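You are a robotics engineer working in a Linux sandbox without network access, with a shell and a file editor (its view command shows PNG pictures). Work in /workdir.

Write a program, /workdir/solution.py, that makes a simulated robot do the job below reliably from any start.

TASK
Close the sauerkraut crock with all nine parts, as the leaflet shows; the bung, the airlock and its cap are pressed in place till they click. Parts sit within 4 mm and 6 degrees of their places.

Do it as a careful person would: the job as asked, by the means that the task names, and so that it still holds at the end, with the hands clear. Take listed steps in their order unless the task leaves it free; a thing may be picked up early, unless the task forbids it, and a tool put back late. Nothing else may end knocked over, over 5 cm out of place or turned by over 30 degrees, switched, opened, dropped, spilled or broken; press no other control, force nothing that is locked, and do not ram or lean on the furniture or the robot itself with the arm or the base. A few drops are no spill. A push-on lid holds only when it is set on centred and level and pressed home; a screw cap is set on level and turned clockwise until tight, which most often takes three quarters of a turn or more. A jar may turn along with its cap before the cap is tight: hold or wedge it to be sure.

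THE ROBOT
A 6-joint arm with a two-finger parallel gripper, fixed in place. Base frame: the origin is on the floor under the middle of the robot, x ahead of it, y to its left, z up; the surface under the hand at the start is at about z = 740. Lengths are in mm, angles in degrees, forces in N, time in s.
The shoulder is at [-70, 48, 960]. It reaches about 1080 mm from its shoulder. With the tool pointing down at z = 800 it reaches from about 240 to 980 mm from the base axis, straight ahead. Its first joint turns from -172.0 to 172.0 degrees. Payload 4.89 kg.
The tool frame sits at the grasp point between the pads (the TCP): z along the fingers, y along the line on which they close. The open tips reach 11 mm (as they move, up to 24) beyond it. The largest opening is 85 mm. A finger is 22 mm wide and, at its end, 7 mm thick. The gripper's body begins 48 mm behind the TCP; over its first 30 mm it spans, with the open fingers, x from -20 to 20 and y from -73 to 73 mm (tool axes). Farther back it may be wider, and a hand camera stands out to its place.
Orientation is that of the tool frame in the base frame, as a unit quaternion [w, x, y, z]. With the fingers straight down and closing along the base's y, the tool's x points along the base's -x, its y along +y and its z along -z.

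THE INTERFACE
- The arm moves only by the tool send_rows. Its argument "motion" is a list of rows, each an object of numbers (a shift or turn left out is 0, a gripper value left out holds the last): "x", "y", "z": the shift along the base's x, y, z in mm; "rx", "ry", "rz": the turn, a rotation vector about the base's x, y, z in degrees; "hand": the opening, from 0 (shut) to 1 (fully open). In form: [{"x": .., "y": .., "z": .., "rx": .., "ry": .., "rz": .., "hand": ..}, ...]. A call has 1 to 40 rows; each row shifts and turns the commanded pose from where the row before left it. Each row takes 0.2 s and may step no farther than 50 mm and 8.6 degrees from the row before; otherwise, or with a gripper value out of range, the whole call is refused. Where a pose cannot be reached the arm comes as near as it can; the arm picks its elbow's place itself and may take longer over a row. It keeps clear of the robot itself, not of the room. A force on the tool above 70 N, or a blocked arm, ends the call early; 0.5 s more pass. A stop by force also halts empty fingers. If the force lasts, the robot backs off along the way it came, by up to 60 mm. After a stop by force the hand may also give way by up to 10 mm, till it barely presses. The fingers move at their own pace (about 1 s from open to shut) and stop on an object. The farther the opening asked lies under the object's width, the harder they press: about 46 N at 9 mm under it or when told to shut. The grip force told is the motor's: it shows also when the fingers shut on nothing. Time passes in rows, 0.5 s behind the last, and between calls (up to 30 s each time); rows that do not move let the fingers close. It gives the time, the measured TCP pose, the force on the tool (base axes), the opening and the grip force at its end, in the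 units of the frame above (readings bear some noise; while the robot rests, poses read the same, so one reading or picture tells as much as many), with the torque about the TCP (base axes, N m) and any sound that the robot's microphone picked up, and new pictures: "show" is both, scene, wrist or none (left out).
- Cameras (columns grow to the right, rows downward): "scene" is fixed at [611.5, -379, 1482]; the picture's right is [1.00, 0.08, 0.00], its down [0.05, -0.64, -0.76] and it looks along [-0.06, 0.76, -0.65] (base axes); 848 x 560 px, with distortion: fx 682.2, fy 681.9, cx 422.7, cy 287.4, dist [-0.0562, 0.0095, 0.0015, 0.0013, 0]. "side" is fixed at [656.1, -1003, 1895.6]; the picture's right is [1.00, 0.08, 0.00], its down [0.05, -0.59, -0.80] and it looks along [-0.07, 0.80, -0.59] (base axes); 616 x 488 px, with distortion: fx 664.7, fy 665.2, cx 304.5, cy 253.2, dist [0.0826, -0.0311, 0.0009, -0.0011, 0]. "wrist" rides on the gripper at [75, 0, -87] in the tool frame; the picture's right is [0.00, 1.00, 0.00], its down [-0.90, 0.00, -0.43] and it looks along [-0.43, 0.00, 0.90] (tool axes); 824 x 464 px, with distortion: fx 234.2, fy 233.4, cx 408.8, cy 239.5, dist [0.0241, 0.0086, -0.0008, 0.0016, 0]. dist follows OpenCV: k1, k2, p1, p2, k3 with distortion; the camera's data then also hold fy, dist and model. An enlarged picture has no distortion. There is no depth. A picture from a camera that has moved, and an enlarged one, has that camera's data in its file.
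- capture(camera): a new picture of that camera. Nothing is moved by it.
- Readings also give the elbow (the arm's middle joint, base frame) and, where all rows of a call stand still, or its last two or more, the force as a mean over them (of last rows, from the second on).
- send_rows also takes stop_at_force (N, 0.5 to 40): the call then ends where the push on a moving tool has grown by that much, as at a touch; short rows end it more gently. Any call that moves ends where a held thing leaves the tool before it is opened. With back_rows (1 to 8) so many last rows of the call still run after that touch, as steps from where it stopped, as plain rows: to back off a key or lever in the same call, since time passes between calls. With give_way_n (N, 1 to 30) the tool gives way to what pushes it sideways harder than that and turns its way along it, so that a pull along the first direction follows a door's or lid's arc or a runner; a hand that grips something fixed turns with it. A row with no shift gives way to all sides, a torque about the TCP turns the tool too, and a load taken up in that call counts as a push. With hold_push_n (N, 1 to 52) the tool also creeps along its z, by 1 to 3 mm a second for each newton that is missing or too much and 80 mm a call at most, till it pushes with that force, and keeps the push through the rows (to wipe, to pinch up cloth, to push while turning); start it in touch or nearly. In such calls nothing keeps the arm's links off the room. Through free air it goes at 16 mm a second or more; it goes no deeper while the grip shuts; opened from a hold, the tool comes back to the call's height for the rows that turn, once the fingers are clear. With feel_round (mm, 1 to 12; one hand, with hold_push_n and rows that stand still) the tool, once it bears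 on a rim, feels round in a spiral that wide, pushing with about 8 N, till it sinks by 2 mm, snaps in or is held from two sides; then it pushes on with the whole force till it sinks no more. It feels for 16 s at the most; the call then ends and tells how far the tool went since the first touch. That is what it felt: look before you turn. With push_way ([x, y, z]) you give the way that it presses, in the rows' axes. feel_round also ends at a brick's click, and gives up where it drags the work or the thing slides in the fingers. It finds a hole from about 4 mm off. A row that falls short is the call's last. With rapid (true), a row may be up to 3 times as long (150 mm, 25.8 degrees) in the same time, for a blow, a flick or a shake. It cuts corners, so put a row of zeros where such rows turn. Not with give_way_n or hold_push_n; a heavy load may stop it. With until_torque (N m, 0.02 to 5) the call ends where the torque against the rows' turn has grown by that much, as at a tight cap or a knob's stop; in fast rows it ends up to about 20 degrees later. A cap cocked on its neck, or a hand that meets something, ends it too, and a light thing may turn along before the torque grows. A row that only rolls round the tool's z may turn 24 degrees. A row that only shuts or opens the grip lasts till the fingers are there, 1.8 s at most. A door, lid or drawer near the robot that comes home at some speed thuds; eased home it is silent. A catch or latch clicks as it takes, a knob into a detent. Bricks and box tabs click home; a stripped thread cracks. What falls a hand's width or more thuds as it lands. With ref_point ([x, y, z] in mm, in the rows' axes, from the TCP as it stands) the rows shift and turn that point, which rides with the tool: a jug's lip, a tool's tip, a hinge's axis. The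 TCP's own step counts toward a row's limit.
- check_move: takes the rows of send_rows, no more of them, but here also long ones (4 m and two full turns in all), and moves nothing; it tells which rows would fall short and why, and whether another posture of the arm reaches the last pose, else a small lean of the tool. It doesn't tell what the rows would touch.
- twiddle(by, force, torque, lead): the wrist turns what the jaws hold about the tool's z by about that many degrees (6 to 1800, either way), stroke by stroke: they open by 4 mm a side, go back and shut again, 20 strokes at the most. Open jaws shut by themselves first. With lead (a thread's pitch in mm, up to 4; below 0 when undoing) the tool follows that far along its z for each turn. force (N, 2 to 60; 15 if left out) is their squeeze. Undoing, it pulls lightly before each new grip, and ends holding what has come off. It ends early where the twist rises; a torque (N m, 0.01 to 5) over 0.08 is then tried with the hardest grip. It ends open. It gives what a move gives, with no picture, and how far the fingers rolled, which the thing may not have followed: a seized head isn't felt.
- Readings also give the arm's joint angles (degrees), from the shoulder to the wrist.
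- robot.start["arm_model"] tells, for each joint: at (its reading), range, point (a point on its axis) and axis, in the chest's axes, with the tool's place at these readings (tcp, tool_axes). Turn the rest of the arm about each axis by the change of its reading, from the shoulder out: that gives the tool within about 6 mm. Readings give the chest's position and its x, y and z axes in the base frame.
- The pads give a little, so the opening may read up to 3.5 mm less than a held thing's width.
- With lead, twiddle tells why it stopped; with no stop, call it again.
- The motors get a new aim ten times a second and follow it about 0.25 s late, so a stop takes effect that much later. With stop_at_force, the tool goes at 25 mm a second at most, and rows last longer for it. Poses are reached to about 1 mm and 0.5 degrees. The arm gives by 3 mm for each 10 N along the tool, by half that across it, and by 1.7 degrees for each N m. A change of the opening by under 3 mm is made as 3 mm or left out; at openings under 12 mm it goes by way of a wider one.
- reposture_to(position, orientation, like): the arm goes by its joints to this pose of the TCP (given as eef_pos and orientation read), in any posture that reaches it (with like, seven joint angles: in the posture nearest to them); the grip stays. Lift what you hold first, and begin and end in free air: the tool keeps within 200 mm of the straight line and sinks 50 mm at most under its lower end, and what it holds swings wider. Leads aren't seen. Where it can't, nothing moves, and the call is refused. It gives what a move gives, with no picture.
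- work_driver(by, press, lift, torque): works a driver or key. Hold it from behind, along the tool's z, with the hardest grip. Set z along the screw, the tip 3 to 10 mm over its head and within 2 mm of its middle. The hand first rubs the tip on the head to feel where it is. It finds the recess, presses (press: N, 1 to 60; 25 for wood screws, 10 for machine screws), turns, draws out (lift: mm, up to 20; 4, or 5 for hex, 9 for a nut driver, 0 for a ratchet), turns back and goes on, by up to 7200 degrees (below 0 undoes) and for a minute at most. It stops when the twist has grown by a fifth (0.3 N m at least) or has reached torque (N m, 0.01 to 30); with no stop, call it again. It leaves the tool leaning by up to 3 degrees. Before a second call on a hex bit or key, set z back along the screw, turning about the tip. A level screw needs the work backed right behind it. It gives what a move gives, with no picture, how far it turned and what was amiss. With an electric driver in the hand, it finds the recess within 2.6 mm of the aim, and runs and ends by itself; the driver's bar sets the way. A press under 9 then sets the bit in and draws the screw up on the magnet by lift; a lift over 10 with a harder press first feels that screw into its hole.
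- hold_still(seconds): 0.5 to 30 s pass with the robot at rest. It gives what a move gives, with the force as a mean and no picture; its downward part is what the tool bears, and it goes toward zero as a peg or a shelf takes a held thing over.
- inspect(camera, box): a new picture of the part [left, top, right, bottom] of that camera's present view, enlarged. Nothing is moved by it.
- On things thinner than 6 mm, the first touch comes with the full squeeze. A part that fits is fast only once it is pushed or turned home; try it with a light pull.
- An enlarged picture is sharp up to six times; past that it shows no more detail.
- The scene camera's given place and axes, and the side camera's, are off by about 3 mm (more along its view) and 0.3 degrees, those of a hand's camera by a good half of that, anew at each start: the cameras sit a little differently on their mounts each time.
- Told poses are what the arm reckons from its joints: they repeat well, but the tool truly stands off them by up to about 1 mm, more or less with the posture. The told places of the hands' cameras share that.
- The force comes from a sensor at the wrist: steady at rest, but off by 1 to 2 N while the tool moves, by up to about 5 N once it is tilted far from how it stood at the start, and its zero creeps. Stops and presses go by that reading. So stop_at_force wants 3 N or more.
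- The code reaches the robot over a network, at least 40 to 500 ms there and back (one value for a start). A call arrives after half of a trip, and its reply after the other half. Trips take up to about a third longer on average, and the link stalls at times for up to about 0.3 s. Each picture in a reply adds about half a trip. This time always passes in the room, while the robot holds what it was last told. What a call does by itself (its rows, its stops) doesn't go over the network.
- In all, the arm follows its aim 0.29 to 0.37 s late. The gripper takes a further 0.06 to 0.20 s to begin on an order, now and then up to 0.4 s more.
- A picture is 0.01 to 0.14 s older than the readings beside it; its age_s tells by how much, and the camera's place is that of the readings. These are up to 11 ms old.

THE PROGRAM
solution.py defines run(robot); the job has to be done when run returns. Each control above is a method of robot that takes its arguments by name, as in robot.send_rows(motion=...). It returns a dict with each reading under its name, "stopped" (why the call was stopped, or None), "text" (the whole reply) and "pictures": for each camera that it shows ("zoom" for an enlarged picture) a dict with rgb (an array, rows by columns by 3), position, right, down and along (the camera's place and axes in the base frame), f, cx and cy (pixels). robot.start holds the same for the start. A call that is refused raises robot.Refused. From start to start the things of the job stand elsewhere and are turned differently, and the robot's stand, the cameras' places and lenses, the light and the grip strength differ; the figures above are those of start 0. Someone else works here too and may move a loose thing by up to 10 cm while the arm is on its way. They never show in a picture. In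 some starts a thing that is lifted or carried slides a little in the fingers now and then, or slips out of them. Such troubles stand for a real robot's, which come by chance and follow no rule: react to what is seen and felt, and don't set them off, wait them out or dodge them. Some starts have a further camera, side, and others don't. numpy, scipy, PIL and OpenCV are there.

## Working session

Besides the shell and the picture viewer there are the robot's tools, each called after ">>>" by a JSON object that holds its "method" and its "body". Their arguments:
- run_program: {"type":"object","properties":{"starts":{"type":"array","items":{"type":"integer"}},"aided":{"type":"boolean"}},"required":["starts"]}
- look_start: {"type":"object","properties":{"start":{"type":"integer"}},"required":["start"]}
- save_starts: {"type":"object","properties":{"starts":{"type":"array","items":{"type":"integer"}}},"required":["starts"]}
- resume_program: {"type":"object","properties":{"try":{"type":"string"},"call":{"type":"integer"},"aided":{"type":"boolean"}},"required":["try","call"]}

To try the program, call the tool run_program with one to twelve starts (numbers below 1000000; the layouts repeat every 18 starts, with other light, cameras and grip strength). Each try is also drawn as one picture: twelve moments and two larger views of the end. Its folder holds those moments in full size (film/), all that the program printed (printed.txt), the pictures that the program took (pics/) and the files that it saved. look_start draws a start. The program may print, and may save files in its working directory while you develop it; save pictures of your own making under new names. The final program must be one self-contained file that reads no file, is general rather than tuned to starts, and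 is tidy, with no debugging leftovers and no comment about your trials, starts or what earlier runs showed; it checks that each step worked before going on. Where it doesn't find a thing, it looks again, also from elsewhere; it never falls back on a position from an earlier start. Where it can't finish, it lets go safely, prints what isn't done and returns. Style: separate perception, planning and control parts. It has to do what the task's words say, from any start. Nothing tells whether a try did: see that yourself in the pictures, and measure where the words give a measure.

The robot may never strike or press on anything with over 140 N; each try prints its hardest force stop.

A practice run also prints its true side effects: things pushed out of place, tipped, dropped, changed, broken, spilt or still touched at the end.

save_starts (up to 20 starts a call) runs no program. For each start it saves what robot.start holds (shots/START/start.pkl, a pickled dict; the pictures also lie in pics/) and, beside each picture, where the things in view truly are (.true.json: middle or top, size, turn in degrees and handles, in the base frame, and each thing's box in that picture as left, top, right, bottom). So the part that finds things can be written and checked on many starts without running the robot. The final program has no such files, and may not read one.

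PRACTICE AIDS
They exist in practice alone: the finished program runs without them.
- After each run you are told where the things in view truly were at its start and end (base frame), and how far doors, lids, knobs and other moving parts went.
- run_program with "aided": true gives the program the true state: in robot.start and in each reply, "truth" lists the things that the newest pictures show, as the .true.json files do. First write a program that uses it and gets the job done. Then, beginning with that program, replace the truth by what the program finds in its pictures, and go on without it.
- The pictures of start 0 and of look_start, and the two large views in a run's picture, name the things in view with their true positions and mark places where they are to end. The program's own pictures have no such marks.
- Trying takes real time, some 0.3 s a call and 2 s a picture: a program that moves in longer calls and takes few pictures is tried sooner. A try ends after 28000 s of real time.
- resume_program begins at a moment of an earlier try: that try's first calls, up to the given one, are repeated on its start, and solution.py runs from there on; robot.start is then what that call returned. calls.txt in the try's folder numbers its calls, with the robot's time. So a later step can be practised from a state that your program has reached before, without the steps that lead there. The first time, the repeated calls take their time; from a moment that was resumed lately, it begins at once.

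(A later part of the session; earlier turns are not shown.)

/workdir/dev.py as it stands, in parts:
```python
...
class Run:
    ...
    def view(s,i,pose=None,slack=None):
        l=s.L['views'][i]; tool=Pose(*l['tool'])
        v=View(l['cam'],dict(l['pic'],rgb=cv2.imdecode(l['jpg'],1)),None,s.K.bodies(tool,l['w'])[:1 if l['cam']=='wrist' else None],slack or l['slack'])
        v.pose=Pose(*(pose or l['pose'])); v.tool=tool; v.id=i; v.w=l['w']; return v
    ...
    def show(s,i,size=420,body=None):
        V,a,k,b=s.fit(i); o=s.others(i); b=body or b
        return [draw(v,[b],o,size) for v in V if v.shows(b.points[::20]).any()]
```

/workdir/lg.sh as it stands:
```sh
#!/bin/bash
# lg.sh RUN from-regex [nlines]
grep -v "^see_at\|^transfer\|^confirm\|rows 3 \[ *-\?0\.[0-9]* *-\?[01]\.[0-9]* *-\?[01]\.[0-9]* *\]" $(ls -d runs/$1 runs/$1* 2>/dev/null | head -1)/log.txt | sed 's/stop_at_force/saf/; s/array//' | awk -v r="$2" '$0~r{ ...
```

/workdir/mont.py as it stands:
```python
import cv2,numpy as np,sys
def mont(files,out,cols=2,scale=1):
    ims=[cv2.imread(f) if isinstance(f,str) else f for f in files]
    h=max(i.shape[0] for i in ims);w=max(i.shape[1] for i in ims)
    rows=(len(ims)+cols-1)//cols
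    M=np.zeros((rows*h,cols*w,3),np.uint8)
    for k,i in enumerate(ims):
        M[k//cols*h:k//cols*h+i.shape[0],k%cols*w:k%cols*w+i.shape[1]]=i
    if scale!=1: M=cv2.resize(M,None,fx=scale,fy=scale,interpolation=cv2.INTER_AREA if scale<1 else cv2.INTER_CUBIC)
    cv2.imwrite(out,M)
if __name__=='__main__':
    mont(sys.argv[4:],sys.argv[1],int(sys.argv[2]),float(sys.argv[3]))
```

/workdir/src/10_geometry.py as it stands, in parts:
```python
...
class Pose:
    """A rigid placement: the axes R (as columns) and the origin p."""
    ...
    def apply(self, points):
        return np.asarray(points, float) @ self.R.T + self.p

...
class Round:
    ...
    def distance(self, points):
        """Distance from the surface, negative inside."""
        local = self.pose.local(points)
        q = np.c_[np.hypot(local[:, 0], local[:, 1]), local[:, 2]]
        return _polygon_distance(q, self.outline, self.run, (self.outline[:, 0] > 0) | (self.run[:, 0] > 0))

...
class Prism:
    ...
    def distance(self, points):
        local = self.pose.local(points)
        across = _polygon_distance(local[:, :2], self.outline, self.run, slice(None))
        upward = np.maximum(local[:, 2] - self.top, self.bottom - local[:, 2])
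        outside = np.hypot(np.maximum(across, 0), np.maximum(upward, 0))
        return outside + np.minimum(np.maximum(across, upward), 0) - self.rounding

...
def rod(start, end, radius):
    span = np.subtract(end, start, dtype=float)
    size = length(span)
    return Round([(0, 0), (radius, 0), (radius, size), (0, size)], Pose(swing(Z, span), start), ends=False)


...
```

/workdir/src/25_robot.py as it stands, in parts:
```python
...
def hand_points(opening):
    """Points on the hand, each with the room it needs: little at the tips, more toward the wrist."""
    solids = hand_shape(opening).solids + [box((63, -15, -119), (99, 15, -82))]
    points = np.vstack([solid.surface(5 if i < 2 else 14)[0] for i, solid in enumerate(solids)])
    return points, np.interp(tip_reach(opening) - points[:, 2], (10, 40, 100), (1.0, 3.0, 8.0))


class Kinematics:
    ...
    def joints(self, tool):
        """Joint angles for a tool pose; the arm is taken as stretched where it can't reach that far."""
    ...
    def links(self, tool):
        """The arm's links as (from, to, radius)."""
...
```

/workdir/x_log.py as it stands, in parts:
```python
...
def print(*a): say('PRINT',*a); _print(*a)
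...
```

View /workdir/runs/015_start25/film.png

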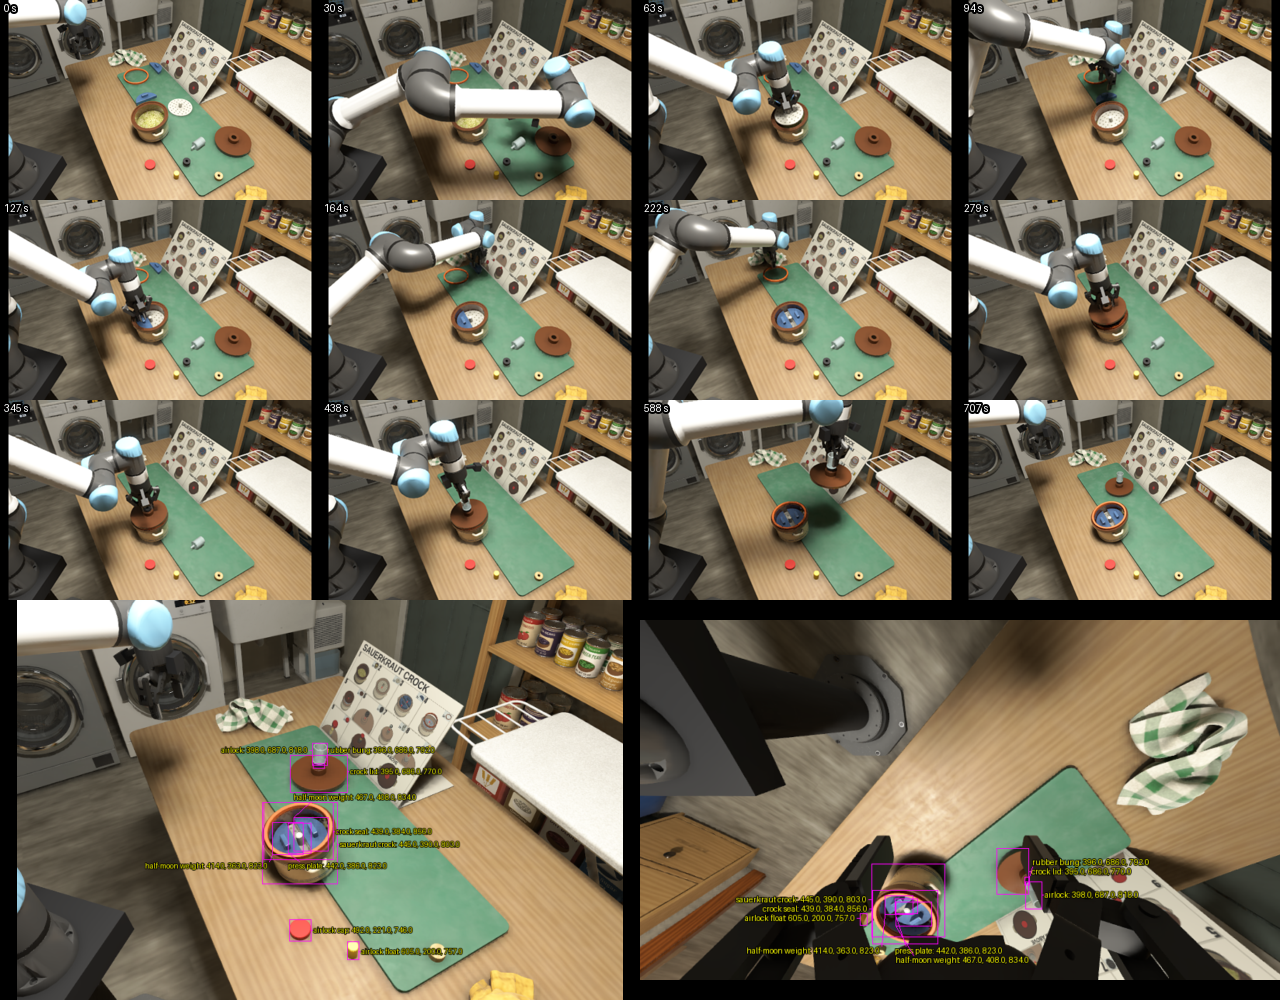

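```bash
cd /workdir && ./lg.sh 015_start25 "^install airlock" 75; echo ......; ./lg.sh 015_start26 "^install airlock" 60
```

```text
install airlock [call 193, cpu 78]
fetch airlock [call 193, cpu 78]
study airlock [call 193, cpu 78]
   #194 t361.0 rows 13 [ 208.2  -37.2 -122.6]   -> [631.  332.1 867.5] F [-0.1  1.9 -0.3] w 85.10 0.10  
  fit71 recognise airlock v [65, 66] 0.60 [0.64, 0.56] mid [655.4 359.1 768.7] tilt 89.5 yaw -34.9 
   grip pitch 45 w 36 p [-13.    0.   56.3] lean 44 open 54
take airlock [call 196, cpu 80]
   #197 t368.6 rows 20 [ 37.2  45.  -25.6]   -> [668.5 376.4 841.4] F [ 1.3 -5.8  0.6] w 85.10 0.00  
  fit72 fit_body airlock v [65, 66, 67] 0.63 [0.52, 0.54, 0.82] mid [654.5 357.  769.9] tilt 90.6 yaw -35.6 moved [-0.9 -2.1  1.2] 1.2deg
   #199 t371.2 rows 2 [0. 0. 0.] hand 54.0  -> [668.5 376.4 841.4] F [ 1.6 -5.5  0. ] w 54.50 0.10  
   #200 t372.7 rows 3 [ -1.1  -1.1 -18.8]   -> [666.6 375.  822.7] F [ 1.6 -6.  -0.3] w 54.50 0.10  
   #201 t375.8 rows 11 [  0.8   0.3 -40.1]  {'saf': 6} -> [668.2 375.8 783.4] F [ 1.6 -6.2  1. ] w 54.50 0.20  
   #205 t382.8 rows 4 [ 0.1 -0.  18. ]   -> [667.2 375.6 800.4] F [ 1.3 -5.9 -0.6] w 35.20 31.90  
   #206 t384.7 rows 5 [ 0.2 -0.3 42.2]   -> [667.8 374.7 842.4] F [ 1.5 -5.8 -0.6] w 35.20 32.80  
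put airlock [call 206, cpu 80]
line_up airlock [call 206, cpu 80]
   #207 t393.4 rows 38 [-237.8    6.1  143.6]   -> [429.4 381.7 986.3] F [ 1.7 -4.6 -0.5] w 35.20 33.10  
  fit73 fit_body bung v [68, 69] 0.64 [0.66, 0.62] mid [433.8 379.3 891.1] tilt 10.1 yaw 120.8 moved [-1.1 -1.6  0. ] 0.7deg
  fit74 fit_body airlock v [68, 69] 0.72 [0.73, 0.71] mid [424.3 372.5 962.5] tilt 9.5 yaw -119.6 moved [-1.4 -0.8  0.1] 0.0deg
   #210 t396.5 rows 4 [  2.2   0.4 -18.1]   -> [431.5 381.4 968.2] F [ 1.4 -4.5 -0.2] w 35.20 32.70  
   #212 t401.5 rows 35 [  4.8   3.8 -33.5]  {'saf': 4} -> [432.9 383.5 957.8] F [ 1.5 -3.8  0.3] w 35.20 32.40 TOUCH 
   #213 t403.0 rows 3 [ 0.3  0.4 -2.5]   -> [433.2 383.3 955.8] F [ 1.4 -3.9  0.3] w 35.20 32.70  
   #214 t404.6 rows 3 [ 0.3  0.4 -2.5]   -> [433.3 383.7 953.3] F [ 2.2 -3.4  0.6] w 35.20 33.00  
   #215 t406.2 rows 3 [ 0.4  0.4 -2.4]   -> [433.5 384.1 951. ] F [ 2.1 -4.   1.1] w 35.20 32.40  
   #216 t407.7 rows 3 [ 0.4  0.4 -2.4]   -> [434.  385.1 947.8] F [ 1.4 -4.3  0.2] w 35.20 33.20  
   #217 t409.2 rows 3 [ 0.3  0.3 -2.5]   -> [434.1 384.9 946. ] F [ 1.4 -3.8  0.4] w 35.20 32.70  
   #218 t410.8 rows 3 [ 0.3  0.4 -2.5]   -> [434.5 385.4 942.8] F [ 0.9 -4.6  0.3] w 35.20 33.00  
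   #219 t412.3 rows 3 [ 0.2  0.3 -2.5]   -> [434.5 385.7 942. ] F [ 1.7 -6.5  2.9] w 35.20 32.60  
   #220 t413.9 rows 3 [ 0.4  0.1 -2.5]   -> [434.9 385.7 941.8] F [-1.1 -6.8 10.5] w 35.20 32.40  
   #222 t417.3 rows 4 [-0.6 -0.6  4.7]   -> [434.7 385.6 942.1] F [ 0.8 -5.3  1.2] w 35.20 32.10  
   #223 t419.0 rows 2 [0. 0. 0.] hand 45.0  -> [434.7 385.6 942.1] F [ 1.1 -5.   0.1] w 45.30 0.10  
   #224 t420.6 rows 3 [-2.3 -2.2 17.7]   -> [432.5 383.8 959.3] F [ 1.4 -4.4 -0.6] w 45.30 0.00  
   #225 t422.8 rows 6 [-7.8 -7.9 61. ]   -> [ 424.6  375.7 1021.1] F [ 1.1 -4.6 -0.3] w 45.30 0.00  
   #226 t424.8 rows 2 [0. 0. 0.] hand 85.0  -> [ 424.6  375.7 1021. ] F [ 1.4 -4.5 -0.7] w 85.10 0.00  
secure airlock [call 226, cpu 80]
  fit75 fit_body bung v [70, 71] 0.62 [0.69, 0.57] mid [433.7 379.1 890.9] tilt 10.4 yaw 121.1 moved [-0.1 -0.2 -0.2] 1.4deg
  fit76 fit_body airlock v [70, 71] 0.80 [0.77, 0.82] mid [430.2 375.4 917.4] tilt 9.5 yaw -119.4 moved [ 0.2 -0.9 -0.9] 0.8deg
  fit77 fit_body airlock v [70, 71] 0.78 [0.73, 0.82] mid [430.2 375.4 917.4] tilt 9.8 yaw -119.3 moved [-0.   0.1  0. ] 0.8deg
   => airlock True [0.4 1.  0.8]
press_home airlock [call 228, cpu 81]
   #229 t429.8 rows 13 [ -4.7 -12.  -16.6]   -> [ 419.7  363.1 1004.3] F [0.3 0.7 0.2] w 85.10 0.10  
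   #230 t432.0 rows 2 [0. 0. 0.] hand 24.0  -> [ 419.7  363.1 1004.3] F [0.1 0.7 0.2] w 23.70 0.10  
   #231 t433.7 rows 4 [  2.8   3.6 -21.5]   -> [422.5 366.9 982.5] F [ 0.2  0.9 -0.2] w 23.70 0.10  
   #232 t436.6 rows 14 [  1.7   1.7 -13.5]  {'saf': 4} -> [423.2 367.2 975. ] F [-0.5  1.   0.4] w 23.70 0.00 TOUCH 
   #233 t438.2 rows 3 [ 0.2  0.4 -2.5]   -> [423.1 367.6 974.8] F [-0.5 -0.9  4.7] w 23.70 1.20  
   #234 t439.9 rows 3 [ 0.3  0.2 -2.5]   -> [423.5 367.6 974.5] F [-1.7 -2.  11.2] w 23.70 0.50  
   #235 t441.4 rows 3 [ 0.2  0.2 -2.5]   -> [423.6 367.7 974.6] F [-1.9 -3.2 15.7] w 23.90 0.90  
   #236 t442.9 rows 3 [ 0.3  0.1 -2.5]   -> [424.2 367.8 974.5] F [-3.5 -3.7 20.5] w 23.90 1.70  
   #237 t444.5 rows 3 [ 0.2  0.2 -2.5]   -> [424.1 367.6 974.3] F [-4.2 -4.9 26.7] w 23.90 3.20  
   #238 t446.0 rows 3 [ 0.2  0.1 -2.5]   -> [424.6 367.9 973.5] F [-5.7 -4.7 29.5] w 24.40 4.30  {'heard': 'snap'}
   #239 t447.9 rows 5 [-1.5 -1.6 10.5]   -> [423.2 366.9 973.6] F [0.3 0.8 7. ] w 23.70 0.40  
   #240 t449.4 rows 3 [-0.2 -0.2  2.5]   -> [422.9 366.8 973.8] F [0.4 0.8 2.6] w 23.70 0.20  
   #241 t451.2 rows 4 [-1.8 -2.  17.8]   -> [420.8 365.1 990.6] F [ 0.4  0.2 -0.4] w 23.70 0.00  
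   #242 t453.0 rows 4 [-2.  -2.8 23.7]   -> [ 418.8  362.4 1014.4] F [ 0.1  0.6 -0.3] w 23.70 0.10  
   #243 t455.2 rows 2 [0. 0. 0.] hand 85.0  -> [ 418.7  362.4 1014.3] F [ 0.2  0.8 -0.5] w 85.10 0.10  
  fit78 fit_body bung v [72, 73] 0.00 [] mid [433.7 379.1 890.9] tilt 10.4 yaw 121.1 moved [0. 0. 0.] 0.0deg
TROUBLE in see_at_seat the crock isn't where it was
PRINT airlock: the crock isn't where it was
recover the crock isn't where it was [call 245, cpu 81]
   #246 t457.5 rows 2 [0. 0. 0.] hand 85.0  -> [ 418.7  362.4 1014.3] F [ 0.2  0.8 -0.5] w 85.10 0.10  
study_crock [call 246, cpu 81]
study crock [call 246, cpu 81]
   #247 t461.4 rows 7 [ 17.4  19.3 -59.7]   -> [436.  381.5 954.6] F [ 0.4 -0.5  0.2] w 85.10 0.10  
  fit79 recognise crock v [74, 75] 0.48 [0.54, 0.43] mid [444.2 385.3 812. ] tilt 9.6 yaw 133.1 
   #250 t469.6 rows 28 [-129.7    1.8  -24.4]   -> [306.3 383.6 930.1] F [ 1.6  0.7 -2.2] w 85.10 0.00  
  fit80 fit_body crock v [74, 75, 76] 0.36 [0.53, 0.4, 0.14] mid [444.1 385.7 810.8] tilt 9.4 yaw 132.2 moved [-0.1  0.4 -1.1] 1.0deg
fetch airlock [call 251, cpu 83]
study airlock [call 251, cpu 83]
   #252 t477.7 rows 30 [112.4 -28.2  92. ]   -> [ 417.9  356.1 1022.1] F [ 0.3 -0.3  0.2] w 85.10 0.00  
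  fit81 recognise airlock v [77, 78] 0.82 [0.86, 0.77] mid [430.8 376.4 915.6] tilt 9.6 yaw -0.4 
   grip pitch 0 w 36 p [-0.   0.  55.3] lean 10 open 54
take airlock [call 254, cpu 84]
   #255 t482.1 rows 7 [  3.4  10.7 -26.3]   -> [421.5 366.2 996.2] F [0.5 0.9 0.3] w 85.10 0.10  
  fit82 fit_body airlock v [77, 78, 79] 0.83 [0.86, 0.78, 0.84] mid [431.1 376.3 915.6] tilt 9.6 yaw -0.4 moved [ 0.3 -0.1  0. ] 0.1deg
   #257 t484.7 rows 2 [0. 0. 0.] hand 54.0  -> [421.5 366.2 996.2] F [0.4 0.7 0.4] w 54.50 0.10  
......
install airlock [call 217, cpu 59]
fetch airlock [call 217, cpu 59]
study airlock [call 217, cpu 59]
   #218 t365.8 rows 18 [ 365.8 -200.4 -131.9]   -> [850.7  97.2 855.1] F [-0.2  1.2  0.3] w 84.80 0.00  
  fit74 recognise airlock v [70, 71] 0.60 [0.62, 0.59] mid [867.5  56.7 756.8] tilt 90.6 yaw -35.8 
   grip pitch 85 w 36 p [-22.2   0.   53. ] lean 6 open 54
take airlock [call 220, cpu 61]
   #221 t375.8 rows 39 [ 27.9 -24.8 -16.3]   -> [877.4  73.6 838.3] F [-0.3  0.1 -0.1] w 84.80 0.10  
  fit75 fit_body airlock v [70, 71, 72] 0.65 [0.58, 0.61, 0.76] mid [867.1  57.5 757.5] tilt 90.5 yaw -35.7 moved [-0.3  0.7  0.7] 0.1deg
   #223 t377.8 rows 2 [0. 0. 0.] hand 54.0  -> [877.4  73.6 838.3] F [-0.2  0.  -0.2] w 54.00 0.00  
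   #224 t379.0 rows 3 [  0.9  -0.5 -18.7]   -> [878.7  72.8 819.8] F [-0.2  0.4  0. ] w 54.00 0.10  
   #225 t381.9 rows 11 [ -0.4   0.3 -40.2]  {'saf': 6} -> [878.4  72.7 778.6] F [-0.4  0.2  0.3] w 54.00 0.00  
   #228 t386.4 rows 3 [-0.1  0.1 18. ]   -> [878.6  72.6 798.1] F [-0.5  0.  -0.5] w 34.90 24.40  
   #229 t388.1 rows 5 [-0.3  0.5 41.5]   -> [878.4  73.8 839.3] F [-0.4  0.  -0.3] w 34.90 25.00  
put airlock [call 229, cpu 61]
line_up airlock [call 229, cpu 61]
   #230 t394.1 rows 30 [-414.5  228.2  138.8]   -> [468.6 298.3 978.7] F [3.3 0.8 2.8] w 34.90 24.80  {'out of reach, approached as far as the arm can': "row 26 (row 26: the arm would meet t
TROUBLE in line_up out of reach, approached as far as the arm can
PRINT airlock: out of reach, approached as far as the arm can
recover out of reach, approached as far as the arm can [call 230, cpu 61]
put airlock [call 230, cpu 61]
line_up airlock [call 230, cpu 61]
   #231 t395.2 rows 6 [-4.7  3.7 -0.6]   -> [467.7 299.3 978.7] F [3.1 0.6 2.4] w 34.90 24.80  {'out of reach, approached as far as the arm can': "row 2 (row 2: the arm would meet the robot'
TROUBLE in line_up out of reach, approached as far as the arm can
PRINT airlock: out of reach, approached as far as the arm can
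recover out of reach, approached as far as the arm can [call 231, cpu 61]
put airlock [call 231, cpu 61]
line_up airlock [call 231, cpu 61]
   #232 t396.3 rows 6 [-3.8  2.7 -0.6]   -> [467.7 299.2 978.7] F [2.9 0.8 2.8] w 34.90 24.50  {'out of reach, approached as far as the arm can': "row 2 (row 2: the arm would meet the robot'
TROUBLE in line_up out of reach, approached as far as the arm can
PRINT airlock: out of reach, approached as far as the arm can
recover out of reach, approached as far as the arm can [call 232, cpu 61]
put airlock [call 232, cpu 61]
line_up airlock [call 232, cpu 61]
   #233 t397.4 rows 6 [-3.8  2.8 -0.6]   -> [467.7 299.2 978.7] F [3.3 0.7 2.3] w 34.90 24.70  {'out of reach, approached as far as the arm can': "row 2 (row 2: the arm would meet the robot'
TROUBLE in line_up out of reach, approached as far as the arm can
PRINT airlock: out of reach, approached as far as the arm can
recover out of reach, approached as far as the arm can [call 233, cpu 61]
put airlock [call 233, cpu 61]
line_up airlock [call 233, cpu 61]
   #234 t398.6 rows 6 [-3.8  2.8 -0.6]   -> [467.7 299.2 978.7] F [3.1 0.7 2.1] w 34.90 24.30  {'out of reach, approached as far as the arm can': "row 2 (row 2: the arm would meet the robot'
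TROUBLE in line_up out of reach, approached as far as the arm can
PRINT airlock: out of reach, approached as far as the arm can
recover out of reach, approached as far as the arm can [call 234, cpu 61]
put airlock [call 234, cpu 61]
line_up airlock [call 234, cpu 61]
   #235 t399.7 rows 6 [-3.8  2.8 -0.6]   -> [467.7 299.2 978.7] F [3.2 0.5 2.4] w 34.90 24.10  {'out of reach, approached as far as the arm can': "row 2 (row 2: the arm would meet the robot'
TROUBLE in line_up out of reach, approached as far as the arm can
PRINT airlock: out of reach, approached as far as the arm can
recover out of reach, approached as far as the arm can [call 235, cpu 61]
put airlock [call 235, cpu 61]
line_up airlock [call 235, cpu 61]
   #236 t400.8 rows 6 [-3.8  2.8 -0.6]   -> [467.7 299.2 978.7] F [3.  0.5 2.4] w 34.90 24.90  {'out of reach, approached as far as the arm can': "row 2 (row 2: the arm would meet the robot'
TROUBLE in line_up out of reach, approached as far as the arm can
PRINT airlock: out of reach, approached as far as the arm can
recover out of reach, approached as far as the arm can [call 236, cpu 61]
put airlock [call 236, cpu 61]
line_up airlock [call 236, cpu 61]
   #237 t401.9 rows 6 [-3.8  2.8 -0.6]   -> [467.7 299.2 978.7] F [2.9 0.6 2.4] w 34.90 24.80  {'out of reach, approached as far as the arm can': "row 2 (row 2: the arm would meet the robot'
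TROUBLE in line_up out of reach, approached as far as the arm can
```

```bash
cd /workdir && grep -m2 "would meet" runs/015_start26/log.txt | cut -c100-700; ./lg.sh 015_start26 "#237 " 30 | grep -v "^   #23" | tail -22; export OMP_NUM_THREADS=1; python3 - <<'EOF'
from dev import *
r=Run('015_start26'); sn=[s for s in r.L['snaps'] if s['fn']=='recover'][-3]
T=Pose(*sn['tool']); print('joints',r.K.joints(T),'tool z',T.axis,'x',T.R[:,0])
for l in r.K.links(T): print(l)
print(r.L['start']['arm_model'])
r=Run('015_start25'); mont([cv2.resize(r.view(i).rgb[:,:,::-1],(600,360)) for i in (72,73,74,76)],'v/a.png',2)
EOF
```

```text
0  {'out of reach, approached as far as the arm can': "row 26 (row 26: the arm would meet the robot's body; short by 6.0 mm and 2.0 degrees)"}
t of reach, approached as far as the arm can': "row 2 (row 2: the arm would meet the robot's body; short by 5.0 mm and 2.0 degrees)"}
TROUBLE in line_up out of reach, approached as far as the arm can
PRINT airlock: out of reach, approached as far as the arm can
TROUBLE in install gave up on the airlock
PRINT Stopping: gave up on the airlock.
retire [call 237, cpu 61]
set_down [call 237, cpu 61]
   #240 t416.1 rows 2 [0. 0. 0.] hand 48.0  -> [434.6 554.5 792.3] F [-0.6  0.1  0.2] w 48.10 0.00  
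   #241 t417.4 rows 3 [-0.3  0.  18. ]   -> [434.  554.4 809.5] F [-0.3 -0.2 -0.1] w 48.10 0.00  
   #242 t419.1 rows 5 [-0.5  0.1 43.1]   -> [433.5 555.4 853.6] F [-0.7 -0.1 -0. ] w 48.10 0.00  
   #243 t420.8 rows 2 [0. 0. 0.] hand 85.0  -> [433.6 555.4 853.6] F [-0.6 -0.1 -0.2] w 84.80 0.10  
   #244 t421.9 rows 2 [0. 0. 0.] hand 85.0  -> [433.6 555.4 853.6] F [-0.6 -0.1 -0.3] w 84.80 0.00  
   #245 t426.0 rows 17 [-239.9 -105.1  181.2]   -> [ 193.7  450.  1034.1] F [-0.3 -0.1 -0.1] w 84.80 0.00  
PRINT Not done: airlock, float, cap.
end cpu 61.77
joints [ 44.55  43.09 125.37 255.04 148.65   8.01] tool z [ 0.97 -0.24 -0.03] x [-0.01  0.09 -1.  ]
(array([-33.91,  95.5 , 960.1 ]), array([ 172.97,  299.14, 1270.44]), 58)
(array([ 288.02,  182.26, 1270.44]), array([ 144.77,  327.79, 1270.44]), 62)
(array([ 266.98,  203.64, 1270.44]), array([322.88, 258.66, 886.39]), 44)
(array([343.93, 237.28, 886.39]), array([228.87, 354.17, 886.39]), 44)
(array([227.39, 352.7 , 851.45]), array([233.12, 358.34, 986.2 ]), 44)
(array([199.2 , 366.9 , 987.29]), array([291.27, 343.68, 984.34]), 44)
{'at': [56.88, -3.63, 0.0, 109.47, 105.81, 89.99, 56.91], 'range': [[-170.0, 170.0], [-95.0, 112.0], [0.0, 0.0], [2.0, 164.0], [-66.0, 273.0], [-170.0, 170.0], [-175.0, 175.0]], 'point': [[60.0, 0.0, 0.0], [-55.6, 75.4, 0.0], [-55.6, 75.4, 0.0], [39.4, -18.7, 424.1], [245.5, 297.1, 317.1], [139.1, 366.5, 317.1], [193.7, 450.2, 217.1]], 'axis': [[0.0, 0.0, 1.0], [-0.8375, 0.5464, 0.0], [0.0, 0.0, 0.0], [-0.8375, 0.5464, 0.0], [0.8375, -0.5464, 0.0], [-0.5464, -0.8375, 0.0006], [-0.0005, -0.0004, -1.0]], 'slides': [False, False, False, False, False, False, False], 'tcp': [193.7, 450.2, 75.0], 'tool_axes': [[-1.0, 0.0005, 0.0005], [0.0005, 1.0, -0.0004], [-0.0005, -0.0004, -1.0]]}
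```

View /workdir/v/a.png

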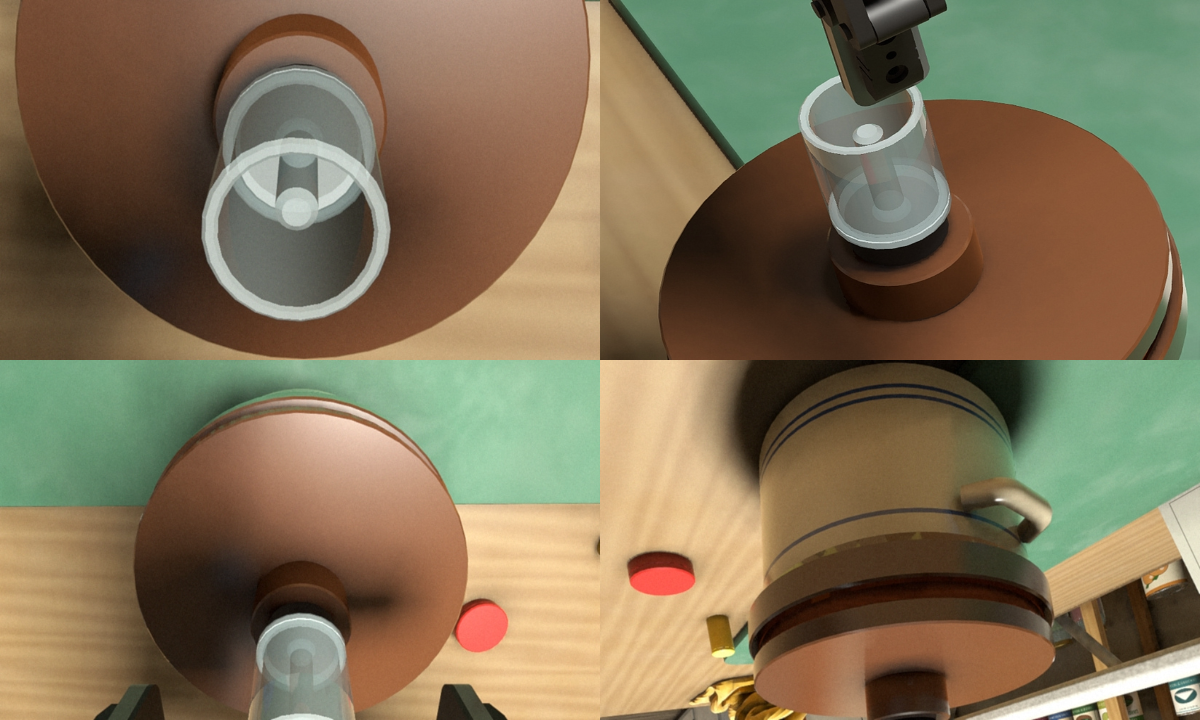

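```bash
cd /workdir && for s in 18 19 20 21 23 24 25 26; do echo "== $s"; awk '/^install weight 1/{p=1} /^install seal/{p=0} p' runs/015_start$s/log.txt | grep -E "grip pitch|left the tool;.*|heard" | grep -v "TROUBLE\|PRINT\|recover" | cut -c1-150; done; ./lg.sh 015_start23 "^install weight 2" 24;  ./lg.sh 015_start26 "^install weight 2" 22 | tail -12; grep -B3 -A3 "force on\|70 N\|above 70" runs/015_start26/log.txt | cut -c1-170 | head
```

```text
== 18
   grip pitch 0 w 35 p [-0.  32.3 43.4] lean 2 open 53
   grip pitch 0 w 12 p [ 0.  32.3 47.8] lean 1 open 30
   #88 t163.0 rows 5 [ 0.8  0.8 43. ]   -> [603.1 548.3 859.3] F [-0.4  0.6 -0.7] w 2.80 0.30 stopped in row 5: the held thing left the tool; the comm
   grip pitch 0 w 12 p [ 0.  32.3 47.8] lean 1 open 30
== 19
   grip pitch 0 w 35 p [-0.  32.3 43.4] lean 1 open 53
   grip pitch 0 w 35 p [ 0.  32.3 43.4] lean 1 open 53
== 20
   grip pitch 0 w 12 p [ 0.  32.3 47.8] lean 1 open 30
   grip pitch 0 w 35 p [ 0.  32.3 43.4] lean 8 open 53
== 21
   grip pitch 12 w 12 p [ 4.1 32.3 46.6] lean 19 open 30
   grip pitch 24 w 35 p [-0.  24.8 45.9] lean 25 open 53
== 23
   grip pitch 0 w 35 p [-0.  32.3 43.4] lean 0 open 53
   grip pitch 12 w 35 p [-0.  28.5 45.2] lean 11 open 53
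   #85 t161.0 rows 5 [ 0.5  0.2 42. ]   -> [397.2 857.  817.4] F [-0.1  0.  -0.7] w 25.20 0.00 stopped in row 1: the held thing left the tool; the com
   grip pitch 12 w 35 p [-0.  28.5 45.2] lean 12 open 53
   #103 t188.5 rows 5 [ 0.3 -0.7 42.6]   -> [396.7 855.9 857.7] F [-0.1 -0.1 -0.9] w 25.20 0.10 stopped in row 4: the held thing left the tool; the co
   grip pitch 12 w 35 p [-0.  28.5 45.2] lean 12 open 53
   #119 t213.1 rows 4 [ 0.1 -0.  18. ]   -> [396.2 857.4 816.2] F [-0.2  0.5 -0.6] w 25.20 0.10 stopped in row 4: the held thing left the tool; the co
   grip pitch 12 w 35 p [-0.  28.5 45.2] lean 12 open 53
== 24
   grip pitch 0 w 12 p [ 0.  32.3 44.8] lean 2 open 30
   grip pitch 0 w 12 p [-0.  32.3 44.8] lean 7 open 30
== 25
   grip pitch 12 w 12 p [ 4.1 32.3 46.6] lean 12 open 30
   grip pitch 0 w 12 p [ 0.  32.3 47.8] lean 0 open 30
== 26
   grip pitch 0 w 35 p [-0.  32.3 43.4] lean 7 open 53
   grip pitch 0 w 12 p [ 0.  32.3 47.8] lean 0 open 30
   #89 t170.8 rows 22 [  77.3 -478.    66.2]   -> [441.5 707.  935.8] F [-0.2 -0.2  0.5] w 1.30 0.00 stopped in row 4: the held thing left the tool; t
   grip pitch 0 w 12 p [ 0.  32.3 47.8] lean 1 open 30
install weight 2 [call 74, cpu 60]
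fetch weight 2 [call 74, cpu 60]
study weight 2 [call 74, cpu 60]
   #75 t146.1 rows 17 [-170.5  357.4  -86.2]   -> [375.4 858.7 874.1] F [-0.3  0.3 -0.6] w 85.20 0.00  
  fit37 recognise weight v [31, 32] 0.51 [0.35, 0.67] mid [401.4 867.4 767. ] tilt 0.7 yaw -45.0 
   grip pitch 12 w 35 p [-0.  28.5 45.2] lean 11 open 53
take weight 2 [call 77, cpu 61]
   #78 t151.4 rows 18 [ 21.5   4.7 -18.8]   -> [397.6 864.1 855.9] F [-0.5  0.2 -0.3] w 85.20 0.00  
  fit38 fit_body weight v [31, 32, 33] 0.56 [0.37, 0.64, 0.68] mid [402.4 861.4 768.8] tilt 0.7 yaw -45.2 moved [ 1.  -6.1  1.8] 0.4deg
   #80 t153.2 rows 2 [0. 0. 0.] hand 53.0  -> [397.6 864.1 855.8] F [-0.6  0.2 -0.4] w 53.30 0.00  
   #81 t154.5 rows 3 [  0.   -6.9 -18.7]   -> [398.5 857.1 837.5] F [-0.5 -0.2 -0.2] w 53.30 0.00  
   #82 t157.3 rows 11 [ -1.1  -0.3 -40.4]  {'saf': 6} -> [397.4 857.2 797.1] F [-0.5 -0.1 -0.3] w 53.30 0.00  
   #84 t160.4 rows 3 [ 0.1  0.1 18. ]   -> [397.2 857.2 815.1] F [-0.4 -0.1 -0.9] w 32.40 1.10  
   #85 t161.0 rows 5 [ 0.5  0.2 42. ]   -> [397.2 857.  817.4] F [-0.1  0.  -0.7] w 25.20 0.00 stopped in row 1: the held thing left the tool; the commanded pose is now the measured one 
TROUBLE in take stopped in row 1: the held thing left the tool; the commanded pose is now the measured one
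PRINT weight 2: stopped in row 1: the held thing left the tool; the commanded pose is now the measured one
recover stopped in row 1: the held thing left the tool; the commanded pose is now the measured one [call 85, cpu 61]
   #86 t162.4 rows 4 [ 0.2  0.2 18. ]   -> [396.9 857.  835.2] F [-0.4  0.1 -1. ] w 25.20 0.00  
   #87 t163.9 rows 4 [ 0.8  0.4 21.9]   -> [397.9 857.6 857.4] F [-0.4  0.1 -0.7] w 25.20 0.00  
   #88 t165.8 rows 2 [0. 0. 0.] hand 85.0  -> [397.9 857.6 857.3] F [-0.4  0.2 -0.7] w 85.20 0.10  
fetch weight 2 [call 88, cpu 61]
search weight 2 [call 88, cpu 61]
   #89 t169.7 rows 16 [-86.7 -48.5 195.9]   -> [ 311.4  808.7 1053.2] F [-0.1  0.  -0.5] w 85.20 0.10  
spot weight 2 [call 91, cpu 61]
   #83 t160.1 rows 3 [ -0.5   0.2 -19.5]   -> [434.3 754.2 839.9] F [ 0.1 -0.5  0.2] w 30.40 0.00  
   #84 t163.0 rows 11 [  0.5  -0.7 -40.4]  {'saf': 6} -> [434.4 752.6 799.4] F [-0.1 -0.4  0.3] w 30.40 0.10  
   #87 t167.6 rows 4 [-0.2  0.1 18. ]   -> [435.1 753.3 816.9] F [ 0.  0. -2.] w 12.00 48.80  
   #88 t169.3 rows 5 [-0.6  0.6 42.6]   -> [433.8 754.1 859.6] F [ 0.1 -0.  -2.2] w 12.00 49.00  
put weight 2 [call 88, cpu 50]
line_up weight 2 [call 88, cpu 50]
   #89 t170.8 rows 22 [  77.3 -478.    66.2]   -> [441.5 707.  935.8] F [-0.2 -0.2  0.5] w 1.30 0.00 stopped in row 4: the held thing left the tool; the commanded pose is now the measured on
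TROUBLE in line_up stopped in row 4: the held thing left the tool; the commanded pose is now the measured one
PRINT weight 2: stopped in row 4: the held thing left the tool; the commanded pose is now the measured one
recover stopped in row 4: the held thing left the tool; the commanded pose is now the measured one [call 89, cpu 50]
   #90 t173.1 rows 2 [0. 0. 0.] hand 85.0  -> [441.6 707.2 935.6] F [-0.2  0.   0.1] w 84.80 0.00  
fetch weight 2 [call 90, cpu 50]
   #203 t343.5 rows 3 [ 0.1  0.  -2.5]   -> [492.  303.4 919.3] F [-4.7 -5.  21.2] w 29.20 32.30  
   #204 t344.9 rows 3 [ 0.   0.  -2.5]   -> [492.1 303.3 918. ] F [-7.3 -4.5 24.5] w 29.20 31.40  
   #205 t346.2 rows 3 [-0.3  0.1 -2.5]   -> [492.1 303.5 916.7] F [-5.7 -4.9 27.1] w 28.80 31.40  
   #206 t347.2 rows 3 [-0.1  0.1 -2.5]   -> [492.5 303.9 913. ] F [-12.1  -6.3  46.7] w 28.80 31.50 stopped in row 3: the force on the tool passed its limit at 70 N (the 
   #207 t349.3 rows 7 [-2.5 -1.8 16.6]   -> [490.1 301.9 929.5] F [ 0.  -0.7 -5.3] w 28.80 31.40  
   #208 t350.6 rows 3 [ 0.1  0.1 -1.8]   -> [490.4 302.  927.7] F [ 0.2 -0.5 -5.4] w 28.80 31.20  
   #209 t351.9 rows 3 [ 0.2  0.1 -1.8]   -> [490.6 302.3 925.5] F [ 0.  -0.3 -5.3] w 28.80 31.30  
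```

```bash
cd /workdir && grep -E "#(83|84|99|10[0-3]|11[6-9]|13[3-8]) " runs/015_start23/log.txt | cut -c1-130; grep -E "hand 25.0" runs/015_start*/log.txt | cut -c9-140; grep -h "#206" runs/015_start26/log.txt | cut -c100-600; export OMP_NUM_THREADS=1; python3 - <<'EOF'
from dev import *
r=Run('015_start26'); sn=[s for s in r.L['snaps'] if s['fn']=='recover'][-3]
T=Pose(*sn['tool']); a,b,_=r.K.links(T)[2]
for w in (35,85):
    P=T.apply(hand_points(w)[0]); print(w,rod(a,b,1).distance(P).min()+1, hand_points(w)[0][rod(a,b,1).distance(P).argmin()])
for f in sorted(glob.glob('runs/015*/log.pkl')):
    r=Run(f[:-8]); m=[]
    for sn in r.L['snaps']:
        T=Pose(*sn['tool']); a,b,_=r.K.links(T)[2]; m.append((rod(a,b,1).distance(T.apply(hand_points(85)[0])).min()+1,*r.K.joints(T)[3:5]))
    print(f,np.array(min(m)))
r=Run('015_start23'); mont(r.show(37,400)+r.show(38,400)[2:],'v/a.png',3)
EOF
```

```text
   #83 t159.2 rows 3 [0. 0. 0.] hand 25.0  -> [397.4 857.1 797.3] F [-0.1 -0.5 -0.1] w 36.00 63.60  
   #84 t160.4 rows 3 [ 0.1  0.1 18. ]   -> [397.2 857.2 815.1] F [-0.4 -0.1 -0.9] w 32.40 1.10  
   #99 t182.8 rows 10 [ -0.3   0.3 -39.7]  {'stop_at_force': 6} -> [397.  855.9 797.6] F [-0.1  0.3  0.1] w 53.30 0.00  
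   #100 t184.1 rows 3 [-0.2  0.5 -0.2]   -> [396.5 856.8 797.7] F [ 0.1 -0.1 -0.2] w 53.30 0.10  
   #101 t185.9 rows 3 [0. 0. 0.] hand 25.0  -> [396.5 856.7 797.8] F [ 0.1 -0.3 -0.1] w 36.00 62.90  
   #102 t187.4 rows 4 [ 0.1 -0.2 18. ]   -> [396.5 856.8 814.8] F [-0.6  0.1 -2.8] w 36.00 62.30  
   #103 t188.5 rows 5 [ 0.3 -0.7 42.6]   -> [396.7 855.9 857.7] F [-0.1 -0.1 -0.9] w 25.20 0.10 stopped in row 4: the held thing l
   #116 t206.9 rows 3 [ -0.4   0.  -19.1]   -> [396.5 857.2 837.5] F [-0.2 -0.2  0.2] w 53.30 0.10  
   #117 t209.7 rows 11 [  0.   -0.1 -40.1]  {'stop_at_force': 6} -> [396.4 857.1 797.7] F [-0.4  0.4  0. ] w 53.30 0.10  
   #118 t211.6 rows 3 [0. 0. 0.] hand 25.0  -> [396.3 857.  797.9] F [-0.2  0.2  0.1] w 36.00 63.60  
   #119 t213.1 rows 4 [ 0.1 -0.  18. ]   -> [396.2 857.4 816.2] F [-0.2  0.5 -0.6] w 25.20 0.10 stopped in row 4: the held thing l
   #133 t235.8 rows 11 [  0.4  -0.3 -40.5]  {'stop_at_force': 6} -> [395.5 857.9 796.8] F [-0.1  0.4  0.2] w 52.80 0.10  
   #134 t237.0 rows 3 [ 0.4 -0.3  0.4]   -> [395.9 856.8 796.7] F [-0.   0.4  0.1] w 52.80 0.10  
   #135 t238.3 rows 3 [0.1 0.5 0.4]   -> [395.7 857.8 797.9] F [-0.1  0.1 -0.2] w 52.80 0.10  
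   #136 t239.5 rows 3 [ 0.2 -0.3 -0.5]   -> [397.  857.1 796.9] F [-0.1  0.2 -0.1] w 52.80 0.20  
   #137 t241.4 rows 3 [0. 0. 0.] hand 25.0  -> [397. 857. 797.] F [-0.2 -0.1  0.1] w 36.00 64.10  
   #138 t242.8 rows 4 [-0.4  0.2 18. ]   -> [395.8 857.8 815.6] F [ 0.2  0.4 -2.9] w 36.00 64.10  
_start18/log.txt:   #43 t92.2 rows 2 [0. 0. 0.] hand 25.0  -> [517.3 350.4 840.5] F [-0.2 -0.1  0.1] w 24.40 0.10  
_start18/log.txt:   #59 t117.5 rows 3 [0. 0. 0.] hand 25.0  -> [394.  812.7 796. ] F [-0.3 -0.2  0.4] w 36.00 55.30  
_start19/log.txt:   #44 t102.9 rows 2 [0. 0. 0.] hand 25.0  -> [524.5 524.3 845.4] F [-1.   0.2  1.3] w 24.70 0.00  
_start19/log.txt:   #59 t129.7 rows 3 [0. 0. 0.] hand 25.0  -> [376.4 480.4 795.5] F [ 0.1 -0.5  0.3] w 36.10 50.80  
_start19/log.txt:   #82 t178.2 rows 3 [0. 0. 0.] hand 25.0  -> [363.4 823.1 796.2] F [-0.8 -0.8  0.5] w 36.10 50.30  
_start20/log.txt:   #44 t68.0 rows 2 [0. 0. 0.] hand 25.0  -> [417.1 558.8 844.6] F [ 0.1 -0.2  0.2] w 24.80 0.10  
_start20/log.txt:   #91 t158.0 rows 3 [0. 0. 0.] hand 25.0  -> [261.9 443.1 790. ] F [ 0.  -0.3  0.5] w 35.90 46.00  
_start21/log.txt:   #47 t97.0 rows 2 [0. 0. 0.] hand 25.0  -> [597.5 551.5 843.6] F [-0.1 -0.1  0. ] w 24.80 0.10  
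_start21/log.txt:   #91 t172.8 rows 3 [0. 0. 0.] hand 25.0  -> [429.5 889.7 796.1] F [-0.1 -2.2  0.6] w 36.00 61.50  
_start23/log.txt:   #45 t94.4 rows 2 [0. 0. 0.] hand 25.0  -> [531.5 472.8 844.7] F [ 0.1 -0.   0.1] w 25.70 0.10  
_start23/log.txt:   #59 t116.4 rows 3 [0. 0. 0.] hand 25.0  -> [381.8 615.2 795.4] F [0.6 0.3 0.5] w 36.00 62.30  
_start23/log.txt:   #83 t159.2 rows 3 [0. 0. 0.] hand 25.0  -> [397.4 857.1 797.3] F [-0.1 -0.5 -0.1] w 36.00 63.60  
_start23/log.txt:   #101 t185.9 rows 3 [0. 0. 0.] hand 25.0  -> [396.5 856.7 797.8] F [ 0.1 -0.3 -0.1] w 36.00 62.90  
_start23/log.txt:   #118 t211.6 rows 3 [0. 0. 0.] hand 25.0  -> [396.3 857.  797.9] F [-0.2  0.2  0.1] w 36.00 63.60  
_start23/log.txt:   #137 t241.4 rows 3 [0. 0. 0.] hand 25.0  -> [397. 857. 797.] F [-0.2 -0.1  0.1] w 36.00 64.10  
_start24/log.txt:   #64 t129.8 rows 2 [0. 0. 0.] hand 25.0  -> [557.9 444.1 844.3] F [ 0.1 -0.2  0.5] w 24.30 0.00  
_start25/log.txt:   #44 t74.8 rows 2 [0. 0. 0.] hand 25.0  -> [441.4 386.6 842.9] F [0.3 0.1 0.1] w 24.80 0.00  
_start26/log.txt:   #45 t98.1 rows 2 [0. 0. 0.] hand 25.0  -> [499.9 310.4 840.9] F [ 0.2 -0.8 -0.1] w 24.40 0.10  
_start26/log.txt:   #59 t120.0 rows 3 [0. 0. 0.] hand 25.0  -> [355.7 416.4 788.1] F [-0.5 -0.7  0.7] w 35.90 48.40  
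 stopped in row 3: the force on the tool passed its limit at 70 N (the readings are from after the st {'heard': 'snap'}
35 51.86402124800373 [  -3.6   -38.83 -137.5 ]
85 50.63675587552439 [ 18. -60. -95.]
runs/015_start18/log.pkl [124.12  73.66 106.31]
runs/015_start19/log.pkl [ 69.37  49.12 122.74]
runs/015_start20/log.pkl [126.1  170.53 104.2 ]
runs/015_start21/log.pkl [ 73.04 116.99 150.11]
runs/015_start23/log.pkl [ 74.17  45.66 118.44]
runs/015_start24/log.pkl [ 73.38  52.8  120.91]
runs/015_start25/log.pkl [ 79.72 196.23 141.14]
runs/015_start26/log.pkl [ 50.63 255.03 148.66]
```

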